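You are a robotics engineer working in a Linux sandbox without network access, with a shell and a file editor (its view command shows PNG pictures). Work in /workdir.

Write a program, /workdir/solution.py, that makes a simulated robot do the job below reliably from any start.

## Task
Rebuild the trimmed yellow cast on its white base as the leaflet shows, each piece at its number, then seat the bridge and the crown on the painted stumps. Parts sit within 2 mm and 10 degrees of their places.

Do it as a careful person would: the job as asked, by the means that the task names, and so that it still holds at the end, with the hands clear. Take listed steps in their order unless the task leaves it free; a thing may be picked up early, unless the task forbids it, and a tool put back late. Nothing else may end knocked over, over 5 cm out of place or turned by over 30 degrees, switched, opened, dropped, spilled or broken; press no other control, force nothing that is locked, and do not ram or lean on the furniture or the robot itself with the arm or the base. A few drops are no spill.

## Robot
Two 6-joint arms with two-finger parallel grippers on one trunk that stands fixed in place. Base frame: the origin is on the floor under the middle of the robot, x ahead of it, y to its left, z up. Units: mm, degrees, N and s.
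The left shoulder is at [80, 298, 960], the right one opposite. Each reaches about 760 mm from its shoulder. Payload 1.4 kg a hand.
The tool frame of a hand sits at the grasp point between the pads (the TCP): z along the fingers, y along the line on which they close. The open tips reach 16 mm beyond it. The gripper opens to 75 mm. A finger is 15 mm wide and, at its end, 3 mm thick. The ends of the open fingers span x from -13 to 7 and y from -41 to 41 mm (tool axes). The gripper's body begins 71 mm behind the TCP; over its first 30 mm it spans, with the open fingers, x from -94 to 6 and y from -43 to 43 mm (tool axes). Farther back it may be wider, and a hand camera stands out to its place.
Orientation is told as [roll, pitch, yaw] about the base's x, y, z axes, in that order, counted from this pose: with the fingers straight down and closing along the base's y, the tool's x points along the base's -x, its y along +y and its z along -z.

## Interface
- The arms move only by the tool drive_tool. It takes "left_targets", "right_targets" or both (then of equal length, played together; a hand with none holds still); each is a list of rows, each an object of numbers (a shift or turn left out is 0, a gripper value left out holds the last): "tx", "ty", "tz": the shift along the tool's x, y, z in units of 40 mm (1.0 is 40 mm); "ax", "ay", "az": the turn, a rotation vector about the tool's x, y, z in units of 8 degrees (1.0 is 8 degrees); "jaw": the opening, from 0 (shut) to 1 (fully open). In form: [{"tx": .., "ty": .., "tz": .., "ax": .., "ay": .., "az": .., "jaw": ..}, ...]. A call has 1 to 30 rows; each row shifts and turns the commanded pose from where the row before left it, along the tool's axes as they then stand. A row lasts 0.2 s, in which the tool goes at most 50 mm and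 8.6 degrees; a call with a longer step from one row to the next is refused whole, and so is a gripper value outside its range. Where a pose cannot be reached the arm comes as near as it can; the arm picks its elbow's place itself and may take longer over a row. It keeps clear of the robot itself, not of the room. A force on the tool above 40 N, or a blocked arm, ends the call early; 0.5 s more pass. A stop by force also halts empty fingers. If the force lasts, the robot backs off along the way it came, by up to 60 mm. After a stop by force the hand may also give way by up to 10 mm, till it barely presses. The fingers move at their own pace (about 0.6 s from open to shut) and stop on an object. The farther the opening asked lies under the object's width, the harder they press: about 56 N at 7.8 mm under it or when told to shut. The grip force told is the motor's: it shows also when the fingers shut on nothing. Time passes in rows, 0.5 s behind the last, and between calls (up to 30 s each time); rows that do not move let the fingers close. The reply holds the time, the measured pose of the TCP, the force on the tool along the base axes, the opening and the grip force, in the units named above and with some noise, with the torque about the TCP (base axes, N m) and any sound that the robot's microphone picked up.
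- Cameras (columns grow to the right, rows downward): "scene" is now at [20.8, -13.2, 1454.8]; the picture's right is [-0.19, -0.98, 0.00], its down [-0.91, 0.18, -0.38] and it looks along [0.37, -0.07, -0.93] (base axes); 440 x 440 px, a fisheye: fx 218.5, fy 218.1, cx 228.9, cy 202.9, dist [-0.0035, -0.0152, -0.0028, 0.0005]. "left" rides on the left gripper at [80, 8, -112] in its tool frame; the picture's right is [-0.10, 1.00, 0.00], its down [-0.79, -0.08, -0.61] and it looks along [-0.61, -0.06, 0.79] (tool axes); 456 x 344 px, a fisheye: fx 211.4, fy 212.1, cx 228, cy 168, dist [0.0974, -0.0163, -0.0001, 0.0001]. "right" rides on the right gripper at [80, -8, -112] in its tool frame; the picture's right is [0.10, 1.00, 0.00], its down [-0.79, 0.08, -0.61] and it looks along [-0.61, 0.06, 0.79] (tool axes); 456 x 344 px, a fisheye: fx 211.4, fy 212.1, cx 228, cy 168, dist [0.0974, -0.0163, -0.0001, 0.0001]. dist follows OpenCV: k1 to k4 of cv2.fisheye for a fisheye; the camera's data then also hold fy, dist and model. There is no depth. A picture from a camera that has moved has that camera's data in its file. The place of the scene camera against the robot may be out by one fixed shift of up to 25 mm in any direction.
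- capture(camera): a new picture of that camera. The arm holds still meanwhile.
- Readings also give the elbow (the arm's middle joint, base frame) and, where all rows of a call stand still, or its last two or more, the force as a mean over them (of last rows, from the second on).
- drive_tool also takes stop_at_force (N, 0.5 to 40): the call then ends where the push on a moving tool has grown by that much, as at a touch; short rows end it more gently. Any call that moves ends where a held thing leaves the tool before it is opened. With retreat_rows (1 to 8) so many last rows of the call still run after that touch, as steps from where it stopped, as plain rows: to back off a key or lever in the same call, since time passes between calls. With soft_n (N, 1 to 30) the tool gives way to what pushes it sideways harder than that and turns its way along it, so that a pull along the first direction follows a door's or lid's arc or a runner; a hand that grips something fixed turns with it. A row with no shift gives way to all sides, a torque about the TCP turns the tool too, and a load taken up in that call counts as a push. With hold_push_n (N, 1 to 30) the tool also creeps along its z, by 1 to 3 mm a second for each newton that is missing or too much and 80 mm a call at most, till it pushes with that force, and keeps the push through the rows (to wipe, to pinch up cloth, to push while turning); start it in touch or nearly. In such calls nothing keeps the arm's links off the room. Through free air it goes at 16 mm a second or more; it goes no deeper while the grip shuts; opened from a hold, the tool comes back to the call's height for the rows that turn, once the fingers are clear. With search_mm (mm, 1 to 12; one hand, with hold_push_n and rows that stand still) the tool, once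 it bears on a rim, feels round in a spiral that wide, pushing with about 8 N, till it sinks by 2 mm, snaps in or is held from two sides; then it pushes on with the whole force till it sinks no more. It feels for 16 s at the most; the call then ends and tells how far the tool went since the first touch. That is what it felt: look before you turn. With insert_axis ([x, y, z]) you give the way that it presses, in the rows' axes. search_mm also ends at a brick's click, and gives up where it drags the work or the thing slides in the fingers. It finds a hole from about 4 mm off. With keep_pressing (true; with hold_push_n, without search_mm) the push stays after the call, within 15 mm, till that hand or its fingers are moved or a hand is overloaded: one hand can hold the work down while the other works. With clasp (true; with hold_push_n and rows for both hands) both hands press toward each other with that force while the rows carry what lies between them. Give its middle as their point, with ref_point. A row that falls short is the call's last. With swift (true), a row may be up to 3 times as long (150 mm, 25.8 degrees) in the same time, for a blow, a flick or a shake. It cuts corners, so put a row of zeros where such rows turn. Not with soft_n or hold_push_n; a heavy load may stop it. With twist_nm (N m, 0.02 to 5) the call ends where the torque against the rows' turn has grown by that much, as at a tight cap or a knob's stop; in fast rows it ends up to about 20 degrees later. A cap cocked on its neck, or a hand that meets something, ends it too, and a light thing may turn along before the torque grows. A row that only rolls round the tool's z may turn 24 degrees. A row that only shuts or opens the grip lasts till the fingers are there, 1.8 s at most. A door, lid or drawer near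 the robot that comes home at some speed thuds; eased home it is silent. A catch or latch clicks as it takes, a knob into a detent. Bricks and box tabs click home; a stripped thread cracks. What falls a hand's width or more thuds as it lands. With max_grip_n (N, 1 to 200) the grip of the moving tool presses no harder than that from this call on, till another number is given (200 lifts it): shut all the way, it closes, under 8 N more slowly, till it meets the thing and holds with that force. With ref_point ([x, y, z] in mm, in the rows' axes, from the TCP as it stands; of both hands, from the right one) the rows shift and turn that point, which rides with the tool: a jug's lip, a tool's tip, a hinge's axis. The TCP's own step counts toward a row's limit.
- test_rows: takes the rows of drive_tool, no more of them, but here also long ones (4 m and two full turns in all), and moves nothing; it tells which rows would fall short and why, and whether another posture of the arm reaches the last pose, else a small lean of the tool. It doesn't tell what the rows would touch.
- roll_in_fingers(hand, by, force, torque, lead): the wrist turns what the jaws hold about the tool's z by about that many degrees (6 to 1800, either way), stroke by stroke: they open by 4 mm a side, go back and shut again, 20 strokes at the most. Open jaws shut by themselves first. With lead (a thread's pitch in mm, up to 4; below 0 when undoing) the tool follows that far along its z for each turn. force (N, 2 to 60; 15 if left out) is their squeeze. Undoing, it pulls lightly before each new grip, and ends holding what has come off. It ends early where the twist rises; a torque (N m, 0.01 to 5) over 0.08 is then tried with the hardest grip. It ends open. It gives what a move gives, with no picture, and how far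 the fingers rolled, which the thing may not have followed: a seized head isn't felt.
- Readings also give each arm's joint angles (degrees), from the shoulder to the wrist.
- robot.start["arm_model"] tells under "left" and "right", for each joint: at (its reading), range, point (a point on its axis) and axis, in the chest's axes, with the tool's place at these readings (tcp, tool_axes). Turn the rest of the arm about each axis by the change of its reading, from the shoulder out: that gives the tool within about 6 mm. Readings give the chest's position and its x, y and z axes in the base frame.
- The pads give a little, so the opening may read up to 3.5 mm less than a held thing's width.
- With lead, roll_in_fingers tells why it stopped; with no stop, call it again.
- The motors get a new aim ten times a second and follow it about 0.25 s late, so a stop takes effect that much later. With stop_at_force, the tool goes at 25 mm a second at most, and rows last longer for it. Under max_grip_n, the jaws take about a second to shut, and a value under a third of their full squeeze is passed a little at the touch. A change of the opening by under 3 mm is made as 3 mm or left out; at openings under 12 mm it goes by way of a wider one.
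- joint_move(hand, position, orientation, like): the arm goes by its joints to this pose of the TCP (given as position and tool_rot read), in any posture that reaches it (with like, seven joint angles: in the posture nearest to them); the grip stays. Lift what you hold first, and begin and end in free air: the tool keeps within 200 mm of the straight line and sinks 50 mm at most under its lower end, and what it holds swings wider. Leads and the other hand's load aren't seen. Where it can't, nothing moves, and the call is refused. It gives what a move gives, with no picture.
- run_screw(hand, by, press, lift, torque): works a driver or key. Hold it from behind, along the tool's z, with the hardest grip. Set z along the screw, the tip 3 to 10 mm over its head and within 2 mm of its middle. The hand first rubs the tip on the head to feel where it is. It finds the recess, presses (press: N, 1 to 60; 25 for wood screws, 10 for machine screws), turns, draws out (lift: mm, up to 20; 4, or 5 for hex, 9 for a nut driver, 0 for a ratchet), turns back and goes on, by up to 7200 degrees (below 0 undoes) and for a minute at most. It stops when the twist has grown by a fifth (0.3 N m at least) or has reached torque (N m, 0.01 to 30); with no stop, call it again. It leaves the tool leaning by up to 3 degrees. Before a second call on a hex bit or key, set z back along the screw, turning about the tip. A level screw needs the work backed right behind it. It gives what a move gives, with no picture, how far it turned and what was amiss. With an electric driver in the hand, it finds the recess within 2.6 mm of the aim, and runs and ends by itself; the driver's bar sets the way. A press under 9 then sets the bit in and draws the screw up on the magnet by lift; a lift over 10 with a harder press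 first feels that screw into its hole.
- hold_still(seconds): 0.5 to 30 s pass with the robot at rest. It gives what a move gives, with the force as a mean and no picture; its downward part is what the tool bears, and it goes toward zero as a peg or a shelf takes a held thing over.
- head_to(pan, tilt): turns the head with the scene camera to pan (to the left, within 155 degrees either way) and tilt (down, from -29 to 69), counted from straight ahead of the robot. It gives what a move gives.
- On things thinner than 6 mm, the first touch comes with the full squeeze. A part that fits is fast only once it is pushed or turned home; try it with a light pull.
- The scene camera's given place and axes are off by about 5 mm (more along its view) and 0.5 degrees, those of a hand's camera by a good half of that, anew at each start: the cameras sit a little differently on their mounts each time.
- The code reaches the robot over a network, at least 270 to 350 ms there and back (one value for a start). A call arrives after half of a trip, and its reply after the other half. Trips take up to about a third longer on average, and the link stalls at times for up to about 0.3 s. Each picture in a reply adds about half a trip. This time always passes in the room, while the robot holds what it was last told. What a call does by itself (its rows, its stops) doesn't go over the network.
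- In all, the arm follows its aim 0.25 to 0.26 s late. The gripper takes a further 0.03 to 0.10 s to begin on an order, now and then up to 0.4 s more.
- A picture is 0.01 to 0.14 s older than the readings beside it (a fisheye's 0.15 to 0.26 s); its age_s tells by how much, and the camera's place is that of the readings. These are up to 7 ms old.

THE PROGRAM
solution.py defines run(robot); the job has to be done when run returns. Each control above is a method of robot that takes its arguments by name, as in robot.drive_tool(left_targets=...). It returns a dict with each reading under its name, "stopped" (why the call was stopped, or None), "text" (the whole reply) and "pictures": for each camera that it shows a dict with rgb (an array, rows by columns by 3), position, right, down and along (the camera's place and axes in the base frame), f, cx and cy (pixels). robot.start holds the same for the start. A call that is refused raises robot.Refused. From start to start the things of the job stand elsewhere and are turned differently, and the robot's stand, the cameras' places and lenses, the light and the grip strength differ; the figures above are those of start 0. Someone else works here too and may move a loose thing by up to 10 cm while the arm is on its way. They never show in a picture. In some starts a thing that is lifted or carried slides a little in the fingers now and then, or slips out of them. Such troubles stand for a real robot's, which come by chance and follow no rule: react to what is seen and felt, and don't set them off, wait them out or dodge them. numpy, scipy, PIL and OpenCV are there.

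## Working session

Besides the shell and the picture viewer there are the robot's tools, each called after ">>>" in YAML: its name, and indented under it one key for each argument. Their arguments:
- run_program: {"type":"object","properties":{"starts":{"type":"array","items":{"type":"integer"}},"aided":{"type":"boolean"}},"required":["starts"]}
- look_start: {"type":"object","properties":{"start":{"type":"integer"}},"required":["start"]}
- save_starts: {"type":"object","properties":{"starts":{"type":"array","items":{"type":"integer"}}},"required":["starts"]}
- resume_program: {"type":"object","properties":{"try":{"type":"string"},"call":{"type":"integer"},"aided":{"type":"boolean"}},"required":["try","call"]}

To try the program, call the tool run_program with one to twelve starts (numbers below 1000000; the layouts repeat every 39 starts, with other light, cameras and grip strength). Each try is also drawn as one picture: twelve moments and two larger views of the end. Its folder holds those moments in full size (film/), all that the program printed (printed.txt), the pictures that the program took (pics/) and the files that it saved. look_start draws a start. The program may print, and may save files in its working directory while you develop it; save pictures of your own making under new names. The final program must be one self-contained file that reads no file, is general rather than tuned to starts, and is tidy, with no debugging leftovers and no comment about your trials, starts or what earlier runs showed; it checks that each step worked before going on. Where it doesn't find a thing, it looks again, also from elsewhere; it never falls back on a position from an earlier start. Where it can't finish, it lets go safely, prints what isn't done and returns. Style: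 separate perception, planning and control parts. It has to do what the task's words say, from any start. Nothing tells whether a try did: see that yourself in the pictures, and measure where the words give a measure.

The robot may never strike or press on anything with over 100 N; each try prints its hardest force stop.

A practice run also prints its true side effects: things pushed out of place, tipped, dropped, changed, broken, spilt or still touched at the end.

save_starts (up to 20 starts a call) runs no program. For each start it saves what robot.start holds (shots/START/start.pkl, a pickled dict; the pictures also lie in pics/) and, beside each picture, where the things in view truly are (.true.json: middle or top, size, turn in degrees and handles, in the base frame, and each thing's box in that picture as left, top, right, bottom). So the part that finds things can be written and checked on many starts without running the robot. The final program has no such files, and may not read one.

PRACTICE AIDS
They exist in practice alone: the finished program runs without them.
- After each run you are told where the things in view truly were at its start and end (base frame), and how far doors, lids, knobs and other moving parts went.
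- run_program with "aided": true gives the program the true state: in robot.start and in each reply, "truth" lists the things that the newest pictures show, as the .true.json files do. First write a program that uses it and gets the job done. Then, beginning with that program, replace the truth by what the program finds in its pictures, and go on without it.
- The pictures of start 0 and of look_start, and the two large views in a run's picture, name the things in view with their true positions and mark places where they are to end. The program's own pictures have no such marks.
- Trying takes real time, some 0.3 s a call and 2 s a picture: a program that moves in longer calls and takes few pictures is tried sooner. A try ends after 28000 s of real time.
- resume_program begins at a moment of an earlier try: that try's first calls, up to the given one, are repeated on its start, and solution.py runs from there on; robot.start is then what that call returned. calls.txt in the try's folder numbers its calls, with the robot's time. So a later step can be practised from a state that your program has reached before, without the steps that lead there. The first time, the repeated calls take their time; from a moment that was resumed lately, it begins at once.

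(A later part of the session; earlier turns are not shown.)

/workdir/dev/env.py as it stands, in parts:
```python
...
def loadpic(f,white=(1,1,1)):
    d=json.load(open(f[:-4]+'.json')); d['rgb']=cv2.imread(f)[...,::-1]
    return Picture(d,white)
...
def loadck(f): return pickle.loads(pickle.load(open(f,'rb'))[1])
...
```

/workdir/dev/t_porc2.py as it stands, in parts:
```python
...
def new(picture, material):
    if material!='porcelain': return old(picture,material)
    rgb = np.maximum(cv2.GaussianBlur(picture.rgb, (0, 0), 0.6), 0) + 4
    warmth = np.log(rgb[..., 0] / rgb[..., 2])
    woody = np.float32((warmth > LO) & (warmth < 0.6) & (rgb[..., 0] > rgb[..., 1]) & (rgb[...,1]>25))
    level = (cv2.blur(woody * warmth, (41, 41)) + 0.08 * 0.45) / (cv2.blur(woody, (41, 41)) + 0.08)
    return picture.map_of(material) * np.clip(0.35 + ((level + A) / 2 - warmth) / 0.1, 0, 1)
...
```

```bash
cd /workdir && cat runs/063_start98/say.txt | cut -c1-200 | head -30; cat src/70_job.py; ls runs/063_start98/pics | head -100 | tr '\n' ' '
```

```text
50
106
162
214 cpu 30 t None


# ======================================================================================
# Control: getting to know the bench.
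# ======================================================================================

class Workplace:
    """The two arms and what is known of the bench. One arm works while the other is parked."""

    READY = np.array([0.0, -12, 112, 72, 90, 0])
    PARKED = np.array([0.0, -38, 91, 42, 90, 0])

    def __init__(self, robot):
        self.robot = robot
        self.arms = [Arm(robot, hand) for hand in ("left", "right")]
        self.room = Room()
        self.active = None
        self.missed = None

    def travel(self, arm, goal, load=None):
        if self.active not in (None, arm):
            self.park(self.active)
        self.active = arm
        opening = arm.jaw * FULL_OPENING if load is None else arm.opening
        waypoints = route(arm.calibration, self.room, arm.joints, goal, opening, load)
        if waypoints is None:
            legs = [route(arm.calibration, self.room, *ends, opening, load) for ends in ((arm.joints, self.READY), (self.READY, goal))]
            note(kind='noway',state=pickle.dumps((arm.calibration,self.room,arm.joints,goal,opening,load))) if len([e for e in LOG if e['kind']=='noway'])<2 else 0; say('via ready') #DEV
            if any(leg is None for leg in legs):
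                raise Trouble("no clear way for the %s arm" % arm.hand)
            waypoints = np.vstack(legs)
        arm.glide(waypoints, 42 if load is None else 24, rest=2)

    def park(self, arm):
        self.travel(arm, self.PARKED)
        self.active = None

    def view(self, arm, ignore=None, steadiness=(1e-3, 1e-3)):
        """Takes a picture with a hand's camera; the fingers and the loose parts, but for one, may hide things in it."""
        picture = arm.look()
        parts = [(part.shape, find.pose) for part, find in self.room.loose.items() if part is not ignore]
        return View(picture, picture.camera, [(fingers(arm.opening), arm.tool)] + parts, information(*steadiness))

    def with_cast(self, view):
        """That view, with the base and what sits on it as one more body that hides things."""
        return in_frame(view, np.eye(4), [(cast_shape(tuple(self.room.seated)), self.room.base)])

    def overview(self):
        """Parks the arms, and finds the base and the leaflet roughly with the head's camera."""
        for arm in self.arms:
            arm.reset_command()
            arm.glide(self.PARKED)
        for pan, tilt in ((0, 58), (20, 50), (-20, 66)):
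            self.robot.head_to(pan=pan, tilt=tilt)
            picture = Picture(self.robot.capture(camera="scene")["pictures"]["scene"])
            centre = find_white_disc(picture, (500, 0), (300, 400))
            if centre is not None:
                self.room.base = shift(*centre[:2], BENCH + BASE_HEIGHT)
                self.room.leaflet = find_leaflet([picture], centre, 300, (-90, 90))
            if self.room.leaflet is not None:
                return
        raise Trouble("the base or the leaflet is not to be seen")

    def calibrate(self):
        """Shows each arm the base, and its own fingers, until their places are known."""
        sightings, pictures = [], []
        for arm in self.arms:
            tried, own, gains = [], [], []
            for _ in range(14):
                seen = sum(s.calibration is arm.calibration for s in sightings)
                arm.jaw = 0.0 if seen > 1 and arm.calibration.fingers else 1.0
                tried.append(calibration_posture(arm.calibration, self.room, arm.jaw * FULL_OPENING, tried, seen > 1))
                self.travel(arm, tried[-1])
                own.append(arm.look())
                if arm.jaw:
                    sight_fingers(arm.calibration, own)
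                own[-1].camera = arm.calibration.camera(arm.joints)
                view = View(own[-1], own[-1].camera, [(fingers(arm.opening), arm.tool)])
                fit = find_base(view, self.room.base[:3, 3], 25 if seen else 60)
                if fit is None:
                    continue
                gains.append(white_gains(view.picture, fit.pose))
                sightings.append(Sighting(arm.calibration, view, fit))
                base, misfit = calibrate(sightings)
                self.room.leaflet = shift(*(base - self.room.base)[:3, 3]) @ self.room.leaflet
                self.room.base = base
                if sum(s.calibration is arm.calibration for s, m in zip(sightings, misfit) if m < 9) >= 7:
                    break
            else:
                raise Trouble("the %s camera does not see the base well" % arm.hand)
            arm.calibration.white = np.median(gains, 0)
            pictures += [(arm, picture.balanced(arm.calibration.white)) for picture in own]
            for owner, picture in pictures:
                picture.camera = owner.calibration.camera(picture.joints)
            leaflet = find_leaflet([p for _, p in pictures], self.room.leaflet[:3, 3], 60, heading(self.room.leaflet) + np.array([-8, 8]))
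            if leaflet is not None:
                self.room.leaflet, self.room.leaflet_doubt = leaflet, 8.0 if arm is self.arms[-1] else 15.0
        for _, picture in pictures:
            self.room.survey.add(picture)

    def survey(self, turned=0.0):
        """Looks over the bench in front of the leaflet with both hands' cameras."""
        middle = apply(inverse(self.room.leaflet), self.room.base[:3, 3])[0]
        places = (-170, -260), (-170, -90), (0, -90), (0, -270), (190, -260), (190, -90)
        targets = [apply(self.room.leaflet, (middle + x, y, 0)) for x, y in places]
        for arm in sorted(self.arms, key=lambda arm: arm is not self.active):
            arm.jaw = 0.0
            for target in targets:
                outward = unit((target - arm.kinematics.root) * [1, 1, 0])
                side = unit(apply(turn("z", turned), -0.45 * outward) + [0, 0, 1])
                joints, _ = posture_toward(arm.calibration, self.room, target, (200, 240, 290), lambda sides: -sides @ side, 25)
                if joints is not None:
                    self.travel(arm, joints)
                    self.room.survey.add(arm.look())

    def close_view(self, point, cost, ignore=None, steadiness=(2.5, 1.0)):
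        """A near view of a point from the side that costs least, or None; cost rates unit vectors toward the camera."""
        options = [(arm, *posture_toward(arm.calibration, self.room, point, (100, 120, 145, 180), cost, 14)) for arm in self.arms]
        arm, joints, _ = min(options, key=lambda option: option[2] + 0.12 * (option[0] is not self.active))
        if joints is None:
            return None
        arm.jaw = 0.0
        self.travel(arm, joints)
        return self.view(arm, ignore, steadiness)

    def recognise(self, parts, views, point):
        """The likely finds at a point, on whatever may bear a part there; parts known elsewhere are less likely.

        The crown looks much the same on its post and beside it, so the post comes last if the fingers have just missed it there.
        """
        survey, racks = self.room.survey, self.room.survey.racks()
        on_rack, near_rack = racks[cell_of(point)], cv2.dilate(np.uint8(racks), disc(5))[cell_of(point)]
        bearers = [(True, BENCH + RACK_TOP), (False, BENCH), (False, BENCH + RACK_TOP)] if near_rack else [(False, BENCH)]
        if near_rack and not on_rack:
            bearers[:2] = bearers[1::-1]
        if on_rack and self.missed and self.missed.racked and self.missed.part is CROWN and CROWN in parts:
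            bearers.reverse()
        if point[2] > self.room.base[2, 3]:
            bearers = [(False, self.room.base[2, 3])]
        finds = []
        for racked, floor in bearers:
            along = survey.rack_heading(point) if racked else None
            yaws = range(0, 360, 12) if along is None else (along, along + 180)
            finds += [replace(find, score=find.score - 0.1 * (find.part in self.room.loose))
                      for find in identify(parts, views, point, racked, floor, yaws)
                      if find.part is not CROWN or along is None or find.pose[:2, 0] @ turn("z", along)[:2, 0] > 0]
            if max((find.score for find in finds), default=0) > 1.0:
                break
        finds.sort(key=lambda find: -find.score)
        return [] if finds and finds[0].part is CROWN and len(views) > 1 and is_post(finds[0], views) else finds

    def examine(self, parts, point, least=SURE):
        """Looks at a spot from several sides, until it is plain which of the parts lies there and how.

        A view that belies a good find is set aside once, since something may have been in its way.
        """
        views, sides, finds = [], [], []
        while len(sides) < 4:
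            faces = finds[0].unseen_faces(sides) if finds else []
            view = self.close_view(point, lambda d: np.abs(d[..., 2] - 0.65) + sum(np.maximum(d @ side - 0.4, 0) for side in sides)
                                   + (3 * np.maximum(0.7 - np.max([d @ face for face in faces], 0), 0) if faces else 0))
            if view is None:
                break
            self.room.survey.add(view.picture)
            sides.append(unit(view.camera[:3, 3] - point))
            newer = self.recognise(parts, views + [self.with_cast(view)], point)
            note(kind='examine',views=[(np.uint8(np.clip(v.picture.rgb,0,255)),v.camera,v.picture.opening,v.others[0][1]) for v in [view]],point=point,racked=bool(newer) and newer[0].racked,finds=[(f.part.name,f.pose,f.score) for f in newer],count=len(views),parts=[p.name for p in parts]) #DEV
            if not newer or newer[0].score < least - (0.15 if views else 0.35):
                if finds and finds[0].score > SURE and len(sides) == len(views) + 1:
                    continue
                return None
            views.append(self.with_cast(view))
            finds, point = newer, newer[0].middle
            rivals = [find.score for find in finds if find.part is not finds[0].part or separation(find.pose, finds[0].pose)[1] > 40]
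            plain = finds[0].score - max(rivals, default=0) > 0.08
            if len(views) > 1 and (plain if finds[0].part in PIECES else finds[0].racked or (plain and not finds[0].unseen_faces(sides))):
                break
        if not finds or finds[0].score < least:
            return None
        return replace(finds[0], sure=finds[0].score > SURE).turned_like(self.room.last_seen.get(finds[0].part))

    def survey_around(self, point, radius):
        """Looks at the bench around a point from several sides, in place of what was known of it."""
        pictures = []
        for arm in sorted(self.arms, key=lambda arm: arm is not self.active):
            arm.jaw = 0.0
            for _ in range(3):
                sides = [unit(picture.camera[:3, 3] - point) for picture in pictures]
                joints, _ = posture_toward(arm.calibration, self.room, point, (190, 230, 270), lambda d: (
                    2 * np.abs(d[..., 2] - 0.85) + sum(6 * np.maximum(d @ side - 0.75, 0) for side in sides)), 30)
                if joints is not None and len(pictures) < 5:
                    self.travel(arm, joints)
                    pictures.append(arm.look())
        self.room.survey.forget(point, radius)
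        for picture in pictures:
            self.room.survey.add(picture)

    def find_parts(self, middle=np.zeros(3), radius=np.inf, apart=14, least=SURE):
        """Within a radius: keeps the finds that the survey bears out, and examines the spots apart from them for missing parts."""
        def explains(find, material, spot, margin=14):
            reach = np.linalg.norm(apply(find.pose, find.part.hull)[:, :2] - spot[:2], axis=1).min()
            return reach < (margin if material == find.part.material else 1.4 * margin * (material == "porcelain"))

        def within(point, border):
            return np.linalg.norm((point - middle)[:2]) < radius - border

        room = self.room
        spots = [(material, spot) for material in ("yellow", "porcelain") for spot in room.survey.spots(material)
                 if within(spot, 0) and room.from_rim(spot) > -8 and room.from_leaflet(spot) + room.leaflet_doubt > 8]
        note(kind='spots',spots=list(spots)) #DEV
        for part, find in list(room.loose.items()):
            if within(find.middle, 15) and not any(explains(find, *spot) for spot in spots if spot[0] == part.material):
                room.lose(part, find.pose)
        settled = list(room.seated)
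        while spots:
            missing = [part for part in PARTS if part not in room.loose and part not in room.seated]
            spots = [spot for spot in spots if not any(explains(find, *spot, apart) for find in room.loose.values())
                     and any(part.material == spot[0] for part in missing)]
            room.map_heights([spot for _, spot in spots])
            if spots:
                material, spot = spots.pop(0)
                parts = [part for part in PARTS if part.material == material and part not in settled]
                find = self.examine(parts if least == SURE else [part for part in parts if part in missing], spot, least)
                earlier = find and room.loose.get(find.part)
                if earlier and np.linalg.norm(earlier.middle - find.middle) > 20:
                    settled.append(find.part)
                    spots.append((material, earlier.middle))
                if find and (not earlier or find.part in settled):
                    room.loose[find.part] = find
        room.map_heights()

    def find_cast(self):
        """Finds the base anew, near where it was."""
        room = self.room
        for half, distances in ((40, (150, 190)), (130, (230, 280)), (130, (190, 240))):
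            for arm in sorted(self.arms, key=lambda arm: arm is not self.active):
                joints, _ = posture_toward(arm.calibration, room, room.base[:3, 3], distances, lambda sides: -sides[..., 2], 35)
                if joints is not None:
                    self.travel(arm, joints)
                    view = self.view(arm)
                    fit = track_base(view, room.base, room.seated)
                    fit = fit if shows_base(fit, room.seated) else find_base(view, room.base[:3, 3], half, room.seated)
                    if fit is not None:
                        room.base = shift(*fit.pose[:2, 3], BENCH + BASE_HEIGHT) @ turn("z", heading(fit.pose))
                        return
        raise Trouble("the base is not to be seen")

    def look_around(self, point):
        """Renews what is known of the bench and of the parts around a point."""
        point = np.r_[point[:2], BENCH]
        self.survey_around(point, 135)
        self.find_parts(point, 135)

    def search_base(self, part):
        """Looks for a piece that has come to lie on the base."""
        view = self.close_view(self.room.base[:3, 3], lambda d: -3 * d[..., 2]) if part in PIECES else None
        if view is not None:
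            fit = follow_base(view, self.room.base, self.room.seated, 3.5)
            for spot in strays(view, fit.pose if fit.support > 0.3 else self.room.base, self.room.seated):
                find = None if part in self.room.loose else self.examine([part], spot)
                if find:
                    self.room.loose[part] = find
            self.room.map_heights()

    def survey_anew(self, turns):
        say('survey anew') #DEV
        self.room.survey = Survey()
        self.find_cast()
        for turned in turns:
            self.survey(turned)
        self.find_parts()

    def seek(self, part):
        """Looks for a part near where it last was, close by the others, and all over the bench from other sides."""
        last = self.room.last_seen[part][:3, 3] if part in self.room.last_seen else None
        steps = [] if last is None else [lambda: self.look_around(last)]
        steps.insert(0 if last is not None and self.room.from_rim(last) < 0 else 1, lambda: self.search_base(part))
        steps.append(lambda: self.find_parts(apart=6))
        for turns in ((40, -40), (0, 80, -80)):
            steps += [functools.partial(self.survey_anew, turns), lambda: self.find_parts(apart=4, least=0.68)]
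        for step in steps:
            step()
            if part in self.room.loose:
                return self.room.loose[part]
        raise Hopeless("the %s is not to be found" % part.name)
000_left.json 000_left.png 000_right.json 000_right.png 000_scene.json 000_scene.png 008_scene.json 008_scene.png 011_left.json 011_left.png 013_left.json 013_left.png 016_left.json 016_left.png 020_left.json 020_left.png 023_left.json 023_left.png 026_left.json 026_left.png 029_left.json 029_left.png 033_right.json 033_right.png 036_right.json 036_right.png 039_right.json 039_right.png 041_right.json 041_right.png 044_right.json 044_right.png 046_right.json 046_right.png 049_right.json 049_right.png 051_right.json 051_right.png 054_right.json 054_right.png 057_right.json 057_right.png 059_right.json 059_right.png 062_right.json 062_right.png 064_right.json 064_right.png 067_right.json 067_right.png 077_scene.json 077_scene.png 079_left.json 079_left.png 082_left.json 082_left.png 084_left.json 084_left.png 088_left.json 088_left.png 091_left.json 091_left.png 093_left.json 093_left.png 096_left.json 096_left.png 098_left.json 098_left.png 101_left.json 101_left.png 105_right.json 105_right.png 107_right.json 107_right.png 109_right.json 109_right.png 111_right.json 111_right.png 114_right.json 114_right.png 116_right.json 116_right.png 118_right.json 118_right.png 120_right.json 120_right.png 123_right.json 123_right.png 125_right.json 125_right.png 128_right.json 128_right.png 130_right.json 130_right.png 132_right.json 132_right.png 135_right.json 135_right.png 144_scene.json 144_scene.png 
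```

View /workdir/runs/063_start98/film.png

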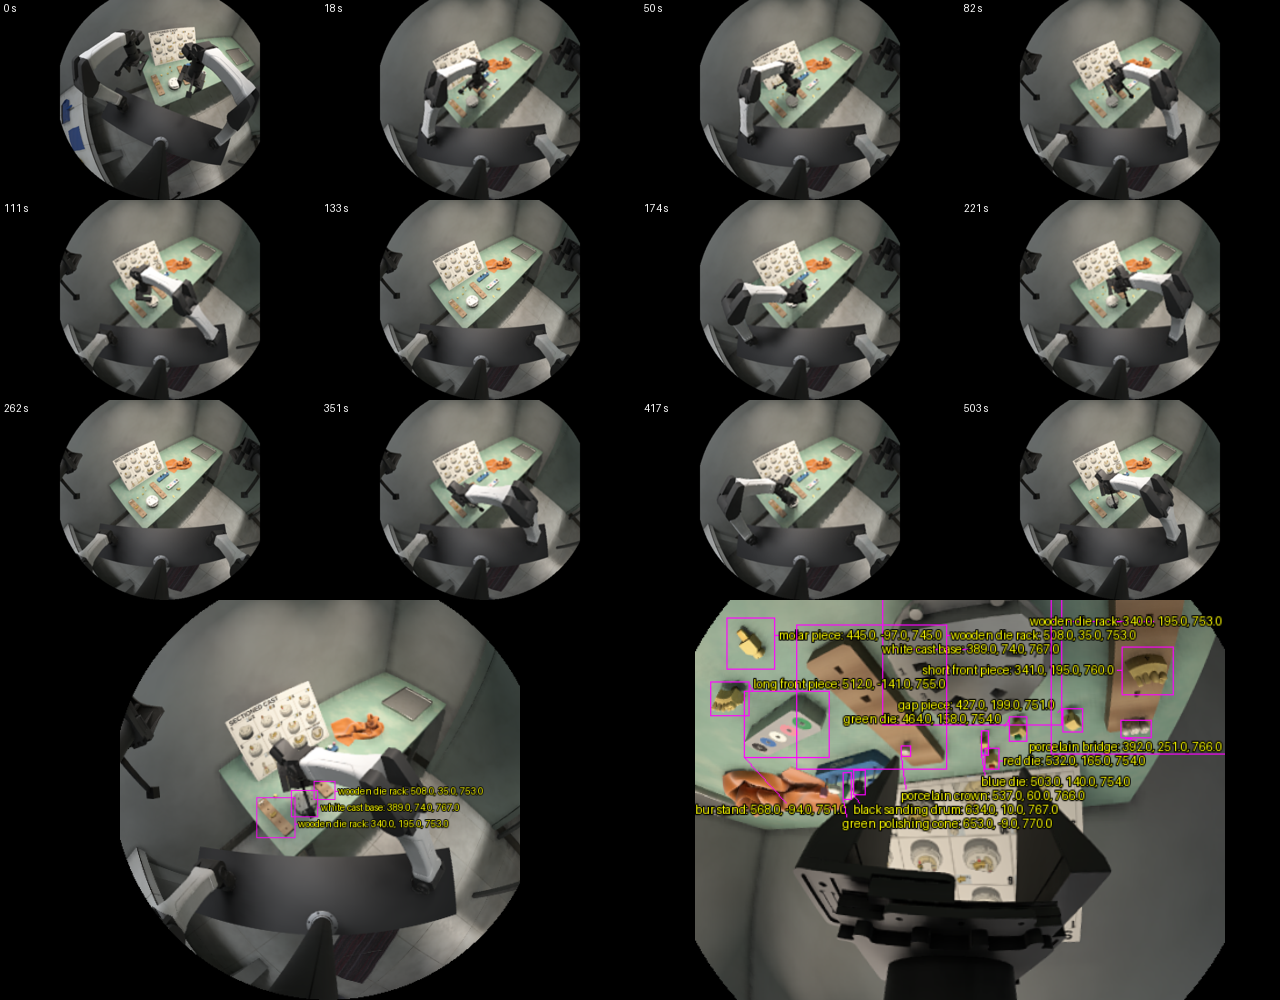

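```bash
cd /workdir && cat src/35_finding.py src/40_calibration.py; cat dev/env.py; cat dev/t_cal.py | head -40; python - <<'E'
from PIL import Image
import glob
fs=sorted(glob.glob('runs/063_start98/pics/*_right.png'))[1:15]+['runs/063_start98/pics/029_left.png']
M=Image.new('RGB',(5*320,3*242))
for k,f in enumerate(fs): M.paste(Image.open(f).resize((320,242)),(k%5*320,k//5*242))
M.save('dev/a.png')
E
```

```text
# ======================================================================================
# Perception: finding things without a close guess.
# ======================================================================================

def level_grid(middle, half, step, height):
    """Points on a level plane around a middle, indexed by x and y."""
    x, y = (np.arange(m - h, m + h + step / 2, step) for m, h in zip(middle[:2], np.broadcast_to(half, 2)))
    return np.dstack([*np.meshgrid(x, y, indexing="ij"), np.full((len(x), len(y)), float(height))])


def find_white_disc(picture, middle, half):
    """The likeliest middle of the base: a white disc that has bench or wood around it."""
    step = 2.5
    grid = level_grid(middle, np.add(half, 70), step, BENCH + BASE_HEIGHT - 8)
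    pixels = picture.project(grid)
    white, yellow, bench, wood = (picture.sample(pixels, picture.map_of(m)) for m in ("white", "yellow", "bench", "wood"))
    white *= np.clip((picture.sample(pixels).mean(2) - 40) / 25, 0, 1)
    radius = step * np.hypot(*np.mgrid[-28:29, -28:29])
    disc, rim = (mask.astype(np.float32) / mask.sum() for mask in (radius < 46, (radius > 53) & (radius < 68)))
    inside = white + 0.5 * yellow - bench - wood
    score = cv2.filter2D(inside, -1, disc) + cv2.filter2D(bench + wood - 0.5 * white, -1, rim)
    score = score[28:-28, 28:-28]
    best = np.unravel_index(score.argmax(), score.shape)
    return grid[28:-28, 28:-28][best] if score[best] > 0.45 else None


def track_base(view, guess, seated=(), reaches=(5, 3, 2, 2), spread=(10, 5)):
    """Fits the base, with the parts that are seated on it, in one view."""
    return fit_shape(cast_shape(tuple(seated)), guess, information(*spread), [view], reaches)


def follow_base(view, guess, seated, play):
    """Fits the base near a guess that may be off by some play, from several starts if the first is in doubt."""
    fits = []
    for x, y in np.vstack([(0, 0), ring(play, 6)]):
        fits.append(track_base(view, shift(x, y, 0) @ guess, seated, (6, 4, 2, 2), (3, 0.8)))
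        if fits[-1].support > 0.88 or not play:
            break
    return max(fits, key=lambda fit: fit.support)


def shows_base(fit, seated):
    """Whether a fit is beyond doubt. The small edges of the seated parts show less well than those of the bare base."""
    return fit.support > 0.75 - 0.025 * len(seated) and fit.evidence > 40


def find_base(view, middle, half, seated=()):
    """Seeks the white disc, then in it the block's outline and its dark sockets and numbers."""
    centre = find_white_disc(view.picture, middle, half)
    if centre is None:
        return None
    step, top = 1.25, BENCH + BASE_HEIGHT
    grid = level_grid(centre, 90, step, top)
    grey = np.log(view.picture.sample(view.picture.project(grid)).min(2) + 5)
    white = view.picture.sample(view.picture.project(grid), view.picture.map_of("white"))
    square = np.ones((9, 9), np.uint8)
    spots = np.minimum(cv2.morphologyEx(grey, cv2.MORPH_BLACKHAT, square), 0.6) * cv2.morphologyEx(white, cv2.MORPH_CLOSE, square)
    steps = np.minimum(np.hypot(*np.gradient(grey)), 0.12) * cv2.dilate(white, square[:3, :3]) / 0.2
    spots, steps = (cv2.GaussianBlur(m, (0, 0), 1.3) - cv2.GaussianBlur(m, (0, 0), 5) for m in (spots, steps))
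    dark = np.array([socket[:2] for socket, piece in zip(SOCKETS, PIECES) if piece not in seated] + BASE_DIGITS)
    outline = BASE.points[(BASE.part == 0) & (BASE.points[:, 2] > -0.01), :2][::4]
    margin, rated = 42, []
    size = len(grid) - 2 * margin
    for angle, scale in itertools.product(range(0, 360, 5), (0.88, 0.94, 1.0, 1.06, 1.12)):
        score = 0
        for image, points in ((spots, dark), (steps, outline)):
            cells = np.round(points @ turn("z", angle)[:2, :2].T * scale / step).astype(int) + margin
            score = score + sum(image[i:i + size, j:j + size] for i, j in cells) / len(cells)
        i, j = np.unravel_index(score.argmax(), score.shape)
        eye = view.camera[:3, 3]
        rated.append((score[i, j], shift(*(eye + (grid[i + margin, j + margin] - eye) / scale)) @ turn("z", angle)))
    rated.sort(key=lambda item: -item[0])
    fits = [track_base(view, guess, seated, (7, 5, 3, 2, 2)) for _, guess in rated[:8]]
    best = max(fits, key=lambda fit: fit.support)
    return best if shows_base(best, seated) else None


def find_leaflet(pictures, middle, half, angles):
    """The pose at which the leaflet's outline is brightest inside against its outside."""
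    across, up = np.linspace(-0.45, 0.45, 6) * LEAFLET_WIDTH, np.linspace(0.1, 0.9, 4) * LEAFLET_LENGTH
    rim = np.array([(x, 0, z) for x in across for z in (0, LEAFLET_LENGTH)]
                   + [(side * LEAFLET_WIDTH / 2, 0, z) for z in up for side in (-1, 1)])
    outward = np.array([(0, 0, side) for _ in across for side in (-1, 1)] + [(side, 0, 0) for _ in up for side in (-1, 1)])
    papers = [np.log(cv2.morphologyEx(p.rgb.min(2), cv2.MORPH_CLOSE, np.ones((3, 3))) + 30) for p in pictures]
    for step, band in ((12, 14), (4, 6), (1.5, 3)):
        places, best = level_grid(middle, half, step, BENCH).reshape(-1, 3), (-np.inf,)
        for angle in np.arange(angles[0], angles[1] + 0.1, step / 3):
            probes = [places[:, None] + apply(turn("z", angle) @ LEAFLET_FACE, rim + k * band * outward) for k in (-1, 1)]
            score = 0
            for picture, paper in zip(pictures, papers):
                inner, outer = (picture.project(points) for points in probes)
                contrast = np.clip(picture.sample(inner, paper) - picture.sample(outer, paper), -0.1, 0.3)
                score = score + (contrast * picture.covers(inner) * picture.covers(outer)).mean(1)
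            best = max(best, (score.max(), angle, tuple(places[score.argmax()])))
        score, angle, middle = best
        half, angles = 1.5 * step, (angle - step / 2, angle + step / 2)
    return shift(*middle) @ turn("z", angle) if score > 0.07 else None


# ======================================================================================
# Perception: what the arms' readings miss, learnt from their views of the base.
# ======================================================================================

class Calibration:
    """An arm's true tool and camera: offsets of its joints, of its camera's mount and of its root."""

    SPREAD = np.array([0.8, 0.7, 0.7, 3.5, 1.5, 3.5, 3, 3, 3, 0.4, 0.4, 0.4, 4, 4, 3])
    HOME = np.array([0.0, 20, 90, 70, 90, 0])

    def __init__(self, hand):
        self.kinematics = Kinematics(hand)
        self.nominal_mount = camera_mount(hand)
        self.white = np.ones(3)
        self.fingers = None
        self.take(np.zeros(len(self.SPREAD)))

    def take(self, values):
        self.values = values
        self.mount = nudged(self.nominal_mount, np.r_[values[6:9], np.radians(values[9:12])])
        home, off = self.kinematics.forward(np.array([self.HOME, self.HOME + values[:6]]))
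        self.lift = shift(*(values[12:] + (home - off)[:3, 3]))

    def offsets(self, joints):
        """The fixed offsets, the sag of the outstretched arm, and that of the wrist under a tilted hand."""
        lift, fore, tilt = np.moveaxis(np.radians(np.cumsum(joints[..., 1:4] + self.values[1:4], -1)), -1, 0)
        arm = 0.6 * (np.sin(lift) + np.sin(fore) - 1.5)
        wrist = 0.5 * np.sin(tilt) + 0.12 * np.tanh(12 * np.sin(tilt))
        return self.values[:6] + arm[..., None] * np.eye(6)[1] + wrist[..., None] * np.eye(6)[3]

    def tool(self, joints):
        return self.lift @ self.kinematics.forward(joints + self.offsets(joints))

    def camera(self, joints):
        return self.tool(joints) @ self.mount

    def joints_for(self, poses):
        joints = self.kinematics.solve(inverse(self.lift) @ poses)
        return joints - self.offsets(joints - self.values[:6])


class Sighting:
    """A thing as one arm's camera saw it, in that camera's frame."""

    def __init__(self, calibration, view, fit, doubt=(0.35, 0.12)):
        self.calibration, self.joints = calibration, view.picture.joints
        self.pose = inverse(view.camera) @ fit.pose
        axes = np.kron(np.eye(2), view.camera[:3, :3].T)
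        covariance = axes @ np.linalg.inv(fit.information) @ axes.T + np.linalg.inv(information(*doubt))
        self.weight = np.linalg.cholesky(np.linalg.inv(covariance)).T

    def miss(self, camera, pose):
        return self.weight @ change_between(inverse(camera) @ pose, self.pose)


def sight_fingers(calibration, pictures):
    """Tells the calibration where its camera sees the open fingers. Returns whether it does."""
    views = [View(picture, calibration.nominal_mount) for picture in pictures]
    fit = fit_shape(fingers(pictures[0].opening), np.eye(4), information(3.5, 0.4), views, (12, 8, 6, 4, 3, 2))
    if fit.support > 0.6:
        calibration.fingers = Sighting(calibration, views[0], fit, (0.1, 1.0))
    return fit.support > 0.6


def calibrate(sightings):
    """Fits the calibrations to sightings of the resting base. Returns its pose and each one's misfit."""
    calibrations = list({id(s.calibration): s.calibration for s in sightings}.values())
    first = sightings[0].calibration.camera(sightings[0].joints) @ sightings[0].pose
    trust = np.ones(len(sightings))

    def base_pose(x):
        return shift(x[0], x[1], BENCH + BASE_HEIGHT) @ turn("z", x[2])

    def misses(x):
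        for calibration, values in zip(calibrations, x[3:].reshape(len(calibrations), -1)):
            calibration.take(values)
        base = base_pose(x)
        return np.array([s.miss(s.calibration.camera(s.joints), base) for s in sightings])

    def residuals(x):
        return np.concatenate([(misses(x) * trust[:, None]).ravel()] + [c.values / c.SPREAD for c in calibrations]
                              + [c.fingers.miss(c.mount, np.eye(4)) for c in calibrations if c.fingers])

    x = np.concatenate([[*first[:2, 3], heading(first)]] + [c.values for c in calibrations])
    for _ in range(4):
        x = least_squares(residuals, x, method="lm", xtol=1e-5).x
        misfit = np.linalg.norm(misses(x), axis=1)
        trust = 1 / np.sqrt(1 + (misfit / max(4, 1.5 * np.median(misfit))) ** 4)
    return base_pose(x), misfit
import glob,pickle,json,sys,time
for _f in sorted(glob.glob('/workdir/src/*.py')): exec(compile(open(_f).read(),_f,'exec'))
np.set_printoptions(suppress=True,precision=2,linewidth=200)
def loadpic(f,white=(1,1,1)):
    d=json.load(open(f[:-4]+'.json')); d['rgb']=cv2.imread(f)[...,::-1]
    return Picture(d,white)
def things(s):
    th={}
    for c in ['scene','left','right']:
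        for t in json.load(open(f'/workdir/shots/{s}/pics/000_{c}.true.json'))['things']: th[t['name']]=t
    return th
def draw(view,bodies,size=360,half=None,rot=True,text='',ticks=True,centre=None):
    pic=view.picture
    uv=pic.pixels(apply(inverse(view.camera)@bodies[0][1],bodies[0][0].corners))
    c=(uv.min(0)+uv.max(0))/2 if centre is None else np.array(centre,float); half=half or max(14,np.ptp(uv,axis=0).max()*0.62); k=size/2/half; sg=-1 if rot else 1
    g=(np.arange(size)-size/2+.5)/k*sg
    im=pic.sample(np.stack(np.meshgrid(g+c[0],g+c[1]),-1),interpolation=cv2.INTER_CUBIC)
    im=np.clip(im*235/max(1,np.percentile(im,99.5)),0,255).astype(np.uint8)[...,::-1].copy()
    to=lambda p:tuple(np.int32(((p-c)*k*sg+size/2-.5)*16))
    for sh,T in bodies:
        e=Edges(view,sh,T,2)
        if not len(e.index): continue
        gap,sure,tot=e.misses(T,0.8)
        for p,n,gp,t,f in zip(e.pixels,e.normal,gap,tot,e.faint):
            col=(255,0,255) if t<0.2 else (255,200,0) if f else (0,0,255)
            cv2.circle(im,to(p),14,col,-1,cv2.LINE_AA,4)
            if t>0.2 and ticks: cv2.line(im,to(p),to(p+n*gp*3),(0,255,0),1,cv2.LINE_AA,4)
    cv2.putText(im,text,(3,13),0,.42,(0,255,255),1,cv2.LINE_AA)
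    return im
def sheet(ims,cols,out='/workdir/dev/a.png'):
    ims=list(ims)
    while len(ims)%cols: ims.append(np.zeros_like(ims[0]))
    cv2.imwrite(out,np.vstack([np.hstack(ims[i:i+cols]) for i in range(0,len(ims),cols)]))
sys.modules['<run_path>']=sys.modules['__main__']
def get_proxy(): return None
def loadck(f): return pickle.loads(pickle.load(open(f,'rb'))[1])
def loadlog(d):
    L=pickle.load(open(d+'/log.pkl','rb'))
    for e in L:
        if e.get('kind')=='pic':
            fs=sorted(glob.glob(d+'/pics/*_%s.png'%e['hand'])); e['dir']=d
    return L
def logpic(e):
    d=json.load(open('/workdir/shots/0/pics/000_left.json')); d['rgb']=e['rgb']; p=Picture(d); p.camera=e['camera']; p.joints=e['joints']; p.opening=e['opening']; return p
def whole(p,scale=1):
    return cv2.resize(np.uint8(np.clip(p.rgb,0,255))[::-1,::-1,::-1],None,fx=scale,fy=scale,interpolation=cv2.INTER_AREA)

def note(**k): pass
def _by_name(name): return [p for p in PARTS if p.name==name][0]
def say(*a): pass
def shot(*a,**k): pass
def fmt(c): return (np.asarray(c)*[1,1,1,57.3,57.3,57.3]).round(1)
def budget(): pass
exec(open('/workdir/dev/env.py').read())
for d,s in (('runs/021_start5',5),('runs/021_start7',7)):
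    w,=loadck(d+'/ck_survey.pkl'); th=things(s); b=th['white cast base']; S=[]
    for a in w.arms:
        c=a.calibration; prev=a.kinematics.solve(w.PARKED[a.hand])
        for f in sorted(glob.glob(d+'/pics/*_%s.png'%a.hand))[1:9]:
            p=loadpic(f,c.white); q=c.kinematics.solve(p.camera@inverse(c.nominal_mount)); p.joints=q-Arm.PLAY*np.clip((q-prev)/0.6,-1,1); prev=q; p.camera=c.camera(p.joints)
            v=View(p,p.camera); fit=track_base(v,w.room.base)
            if fit.support>0.75 and fit.evidence>40: S.append(Sighting(c,v,fit))
    for a in w.arms: a.calibration.take(np.zeros(15))
    B,m=calibrate(S); print(B[:2,3]-b['centre'][:2],heading(B)-b['yaw'],m)
    for a in w.arms: print(a.calibration.values,a.calibration.lift[:3,3])
```

View /workdir/dev/a.png

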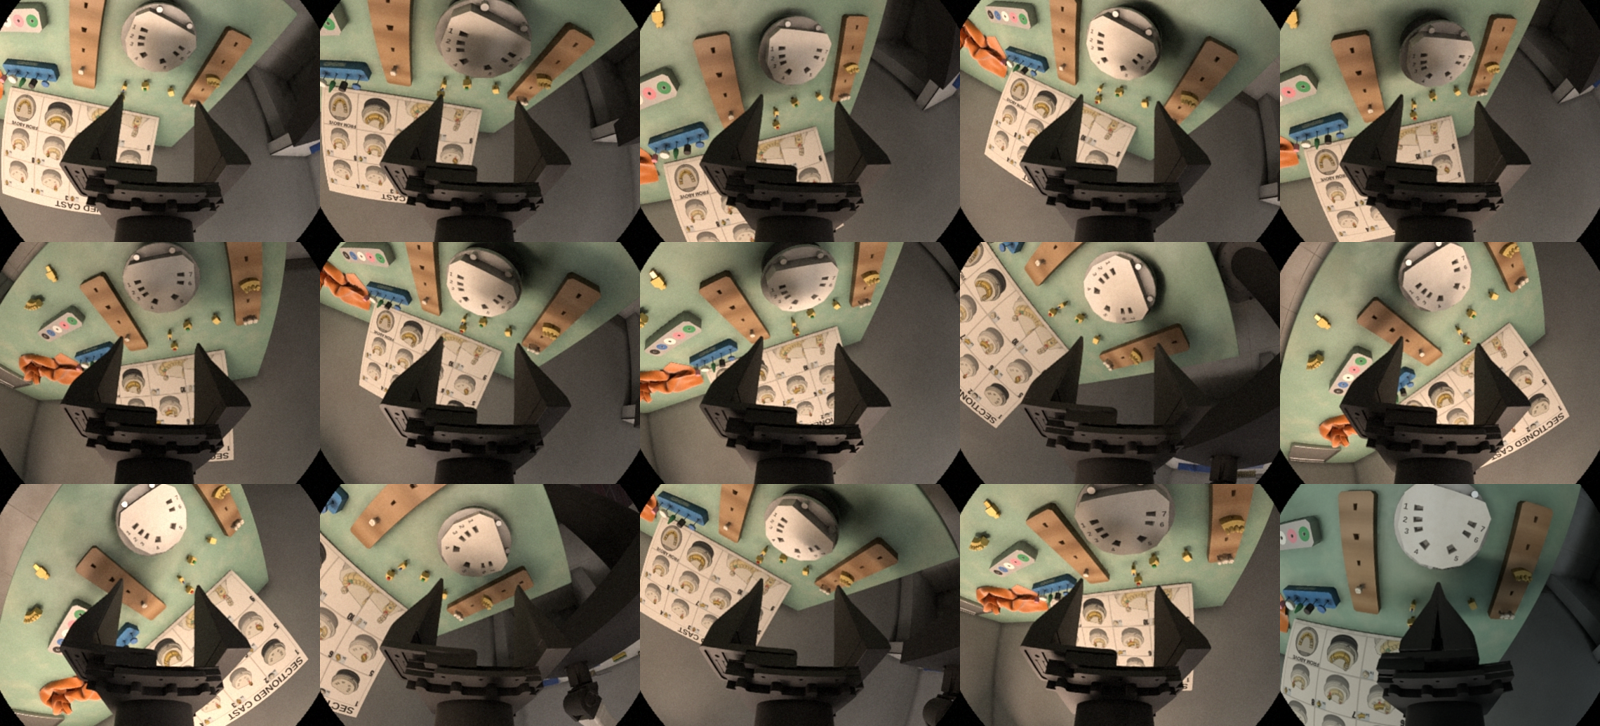

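```bash
cd /workdir && grep -n "class Picture" -B32 -A75 solution.py | cut -c1-170 | sed 's/^[0-9]*[-:]//' ; grep -n "def white_gains" -A12 solution.py | sed 's/^[0-9]*[-:]//'
```

```text
# ======================================================================================
# Perception: pictures, and the fit of a known shape to their edges.
# ======================================================================================

# Middle and spread of log(red / green) and log(blue / green), for each kind of surface.
CHROMA = {
    "yellow": ((0.11, -0.74), (0.15, 0.30)),
    "white": ((0.01, -0.02), (0.09, 0.11)),
    "porcelain": ((0.05, -0.10), (0.10, 0.15)),
    "bench": ((-0.20, -0.10), (0.10, 0.11)),
    "wood": ((0.21, -0.25), (0.09, 0.11)),
    "red": ((1.00, -0.20), (0.55, 0.30)),
    "green": ((-0.80, -0.50), (0.42, 0.28)),
    "blue": ((-0.50, 0.55), (0.35, 0.35)),
}


def likeness(rgb, material):
    """How far colours look like that surface, from 0 to 1; strong light bleaches the yellow."""
    middle, spread = CHROMA[material]
    rgb = np.maximum(rgb, 0) + 4
    red, blue = (np.log(rgb[..., channel] / rgb[..., 1]) - due for channel, due in zip((0, 2), middle))
    if material == "yellow":
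        bleached = np.clip((rgb[..., 1] - 195) / 35, 0, 1)
        blue = np.minimum(blue, 0) + np.maximum(blue - 0.3 * bleached, 0) * (1 + 0.5 * bleached)
    off = (red / spread[0]) ** 2 + (blue / spread[1]) ** 2
    darkest = 20 if np.hypot(*middle) < 0.5 else 8
    return np.clip((rgb.max(-1) - darkest) / 16, 0, 1) / (1 + (off / 1.2) ** 2)


class Picture:
    """A fisheye picture and the pose of its camera."""

    def __init__(self, data, white=(1, 1, 1)):
        self.rgb = np.asarray(data["rgb"], np.float32) / np.float32(white)
        self.focal = np.array([data["f"], data["fy"]])
        self.centre = np.array([data["cx"], data["cy"]])
        self.distortion = list(data["dist"])[::-1] + [1.0]
        axes = np.array([data["right"], data["down"], data["along"]]).T
        self.camera = make_pose(Rotation.from_matrix(axes).as_matrix(), data["position"])
        self.bright = max(np.percentile(self.rgb[::4, ::4].max(-1), 90), 140)
        self.joints = None
        self.opening = None
        self._maps = {}

    def balanced(self, white):
        self.rgb, self._maps = self.rgb / np.float32(white), {}
        return self

    def pixels(self, points):
        """Where points of the camera's frame show."""
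        across = np.hypot(points[..., 0], points[..., 1]) + 1e-9
        angle = np.minimum(np.arctan2(across, points[..., 2]), 1.7)
        scale = angle * np.polyval(self.distortion, angle ** 2) / across
        return points[..., :2] * scale[..., None] * self.focal + self.centre

    def rays(self, pixels):
        """The unit rays through pixels, in the camera's frame."""
        plane = (np.asarray(pixels, float) - self.centre) / self.focal
        radius = angle = np.hypot(plane[..., 0], plane[..., 1]) + 1e-9
        for _ in range(6):
            angle = radius / np.polyval(self.distortion, angle ** 2)
        return np.concatenate([plane * (np.sin(angle) / radius)[..., None], np.cos(angle)[..., None]], -1)

    def project(self, points):
        return self.pixels(apply(inverse(self.camera), points))

    def on_level(self, pixels, height):
        """Where the rays through pixels meet a level plane."""
        rays = self.rays(pixels) @ self.camera[:3, :3].T
        return self.camera[:3, 3] + rays * (height - self.camera[2, 3]) / np.minimum(rays[..., 2:], -1e-6)

    def covers(self, pixels, border=3):
        size = np.array(self.rgb.shape[1::-1])
        return (((pixels >= border) & (pixels <= size - 1 - border)).all(-1)
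                & (np.linalg.norm(pixels - self.centre, axis=-1) < 228 - border))

    def sample(self, pixels, image=None, interpolation=cv2.INTER_LINEAR):
        image = self.rgb if image is None else image
        grid = np.asarray(pixels, np.float32).reshape(-1, pixels.shape[-2], 2)
        values = cv2.remap(image, grid, None, interpolation)
        return values.reshape(pixels.shape[:-1] + image.shape[2:])

    def map_of(self, material):
        if material not in self._maps:
            self._maps[material] = likeness(cv2.GaussianBlur(self.rgb, (0, 0), 0.6), material).astype(np.float32)
        return self._maps[material]


def nudged(pose, change):
    """The pose shifted, and turned about its own origin, along the axes of its parent frame."""
    return make_pose(from_twist(change)[:3, :3] @ pose[:3, :3], pose[:3, 3] + change[:3])


def change_between(a, b):
    return np.r_[b[:3, 3] - a[:3, 3], Rotation.from_matrix(b[:3, :3] @ a[:3, :3].T).as_rotvec()]


def information(shifts, turns):
    """The information matrix of independent spreads in mm and in degrees."""
    return np.diag(np.r_[np.broadcast_to(shifts, 3), np.radians(np.broadcast_to(turns, 3))] ** -2.0)


@dataclass
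class View:
    """A picture, with its camera and the bodies that may hide things, in the frame of a fit."""
def white_gains(picture, base):
    """The gains that make the top of the base neutral."""
    points = apply(base, level_grid((0, 0), 28, 2, 0))
    colours = picture.sample(picture.project(points)).reshape(-1, 3)
    colours = colours[(colours.min(1) > 45) & (colours.max(1) < 250)]
    return np.median(colours / colours[:, 1:2], 0) / np.exp([0.01, 0, -0.02]) if len(colours) > 100 else np.ones(3)


class Survey:
    """Gathers what pictures tell of each cell of the bench: how low it is free, and its colour."""

    LEVELS = np.array([0, 8, RACK_TOP, 24, 34, 46])
    RANGE = 340.0
```

```bash
cd /workdir && cat > dev/t_white.py <<'E'
exec(open("dev/env.py").read())
import os
def rough(rgb):
    c=cv2.resize(rgb,None,fx=.25,fy=.25,interpolation=cv2.INTER_AREA).reshape(-1,3)
    c=c[(c.max(1)<250)&(c.min(1)>20)]
    c=c[c.min(1)>np.percentile(c.min(1),88)]
    return np.median(c/c[:,1:2],0)
for d in sorted(glob.glob('runs/058_*')+glob.glob('runs/061_*')+glob.glob('runs/063_*')):
    w=loadck(d+'/ck_0.pkl')[0] if os.path.exists(d+'/ck_0.pkl') else None
    line=d[5:]
    for k,h in enumerate(('left','right')):
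        R=np.log([rough(loadpic(f).rgb) for f in sorted(glob.glob(d+'/pics/*_%s.png'%h))[1:8]])[:,::2]
        line+=' | %s true %s rough %s sd %s'%(h[0],np.log(w.arms[k].calibration.white)[::2].round(2) if w else '',np.median(R,0).round(2),R.std(0).round(2))
    line+=' | scene %s'%np.log(rough(loadpic(sorted(glob.glob(d+'/pics/*_scene.png'))[1]).rgb))[::2].round(2)
    print(line)
E
python dev/t_white.py | cut -c1-200
```

```text
058_start78 | l true [-0.   -0.02] rough [ 0.01 -0.05] sd [0.05 0.02] | r true [-0.   -0.02] rough [ 0.01 -0.03] sd [0.   0.01] | scene [-0.06 -0.08]
058_start79 | l true [-0.05  0.01] rough [-0.04 -0.02] sd [0.05 0.02] | r true [-0.01 -0.01] rough [ 0.   -0.04] sd [0.   0.01] | scene [-0.02 -0.1 ]
058_start81 | l true [ 0.01 -0.04] rough [ 0.01 -0.05] sd [0.01 0.01] | r true [ 0.01 -0.04] rough [ 0.02 -0.06] sd [0.   0.01] | scene [-0.06 -0.08]
058_start85 | l true [ 0.03 -0.07] rough [ 0.03 -0.08] sd [0.01 0.01] | r true [-0.   -0.06] rough [ 0.01 -0.09] sd [0. 0.] | scene [-0.06 -0.1 ]
058_start86 | l true [-0.03 -0.01] rough [-0.02 -0.03] sd [0.   0.01] | r true [0.01 0.  ] rough [ 0.02 -0.03] sd [0. 0.] | scene [-0.1  -0.05]
058_start90 | l true [ 0.06 -0.08] rough [ 0.07 -0.1 ] sd [0.01 0.  ] | r true [ 0.04 -0.07] rough [ 0.05 -0.09] sd [0. 0.] | scene [-0.05 -0.1 ]
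058_start91 | l true [ 0.05 -0.04] rough [ 0.06 -0.06] sd [0.02 0.01] | r true [ 0.05 -0.06] rough [ 0.06 -0.08] sd [0. 0.] | scene [-0.03 -0.1 ]
058_start93 | l true [ 0.05 -0.06] rough [ 0.05 -0.1 ] sd [0.06 0.03] | r true [-0.01 -0.01] rough [-0.   -0.05] sd [0.04 0.02] | scene [-0.02 -0.12]
061_start80 | l true [ 0.03 -0.  ] rough [ 0.03 -0.03] sd [0.05 0.02] | r true [-0.03  0.05] rough [-0.02  0.02] sd [0.01 0.  ] | scene [-0.1  -0.07]
061_start82 | l true [-0.   -0.03] rough [ 0.01 -0.05] sd [0.05 0.03] | r true [-0.01 -0.02] rough [ 0.01 -0.05] sd [0.   0.01] | scene [-0.07 -0.11]
061_start83 | l true [-0.04  0.02] rough [-0.02 -0.  ] sd [0.01 0.01] | r true [-0.02  0.03] rough [-0.01  0.  ] sd [0. 0.] | scene [-0.01 -0.1 ]
061_start84 | l true [ 0.02 -0.05] rough [ 0.03 -0.07] sd [0.01 0.  ] | r true [-0.01 -0.04] rough [ 0.   -0.06] sd [0.   0.01] | scene [-0.09 -0.08]
061_start87 | l true [ 0.05 -0.09] rough [ 0.06 -0.1 ] sd [0. 0.] | r true [-0.01 -0.05] rough [ 0.01 -0.08] sd [0. 0.] | scene [ 0.05 -0.14]
061_start88 | l true [ 0.09 -0.1 ] rough [ 0.09 -0.11] sd [0.05 0.02] | r true [ 0.04 -0.06] rough [ 0.05 -0.09] sd [0.   0.01] | scene [-0.1 -0.1]
061_start89 | l true [-0.06  0.04] rough [-0.05  0.02] sd [0.01 0.  ] | r true [-0.05  0.05] rough [-0.03  0.02] sd [0. 0.] | scene [-0.03 -0.02]
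061_start92 | l true [ 0.07 -0.09] rough [ 0.07 -0.11] sd [0.01 0.  ] | r true [ 0.04 -0.04] rough [ 0.05 -0.06] sd [0. 0.] | scene [-0.05 -0.11]
063_start100 | l true [ 0.   -0.02] rough [ 0.01 -0.03] sd [0.   0.01] | r true [-0.02 -0.02] rough [-0.01 -0.04] sd [0.   0.01] | scene [-0.04 -0.09]
063_start101 | l true [-0.02  0.  ] rough [-0.01 -0.02] sd [0.01 0.01] | r true [-0.05  0.04] rough [-0.04  0.01] sd [0. 0.] | scene [-0.06 -0.01]
063_start94 | l true [-0.   -0.02] rough [ 0.01 -0.04] sd [0.01 0.01] | r true [0.02 0.  ] rough [ 0.04 -0.03] sd [0. 0.] | scene [-0.04 -0.07]
063_start95 | l true [-0.05  0.04] rough [-0.04  0.02] sd [0.   0.01] | r true [-0.06  0.04] rough [-0.04  0.01] sd [0.   0.01] | scene [-0.06 -0.02]
063_start96 | l true [-0.01 -0.04] rough [ 0.   -0.07] sd [0.05 0.02] | r true [-0.   -0.05] rough [ 0.01 -0.07] sd [0.   0.01] | scene [-0.14 -0.09]
063_start97 | l true [-0.05  0.01] rough [-0.04 -0.01] sd [0.   0.01] | r true [-0.05  0.03] rough [-0.03 -0.  ] sd [0. 0.] | scene [-0.07 -0.03]
063_start98 | l true  rough [ 0.01 -0.08] sd [0.05 0.03] | r true  rough [ 0.15 -0.17] sd [0.05 0.02] | scene [-0.06 -0.13]
063_start99 | l true [-0.01 -0.02] rough [ 0.   -0.05] sd [0.   0.01] | r true [ 0.02 -0.  ] rough [ 0.03 -0.03] sd [0. 0.] | scene [-0.07 -0.05]
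```

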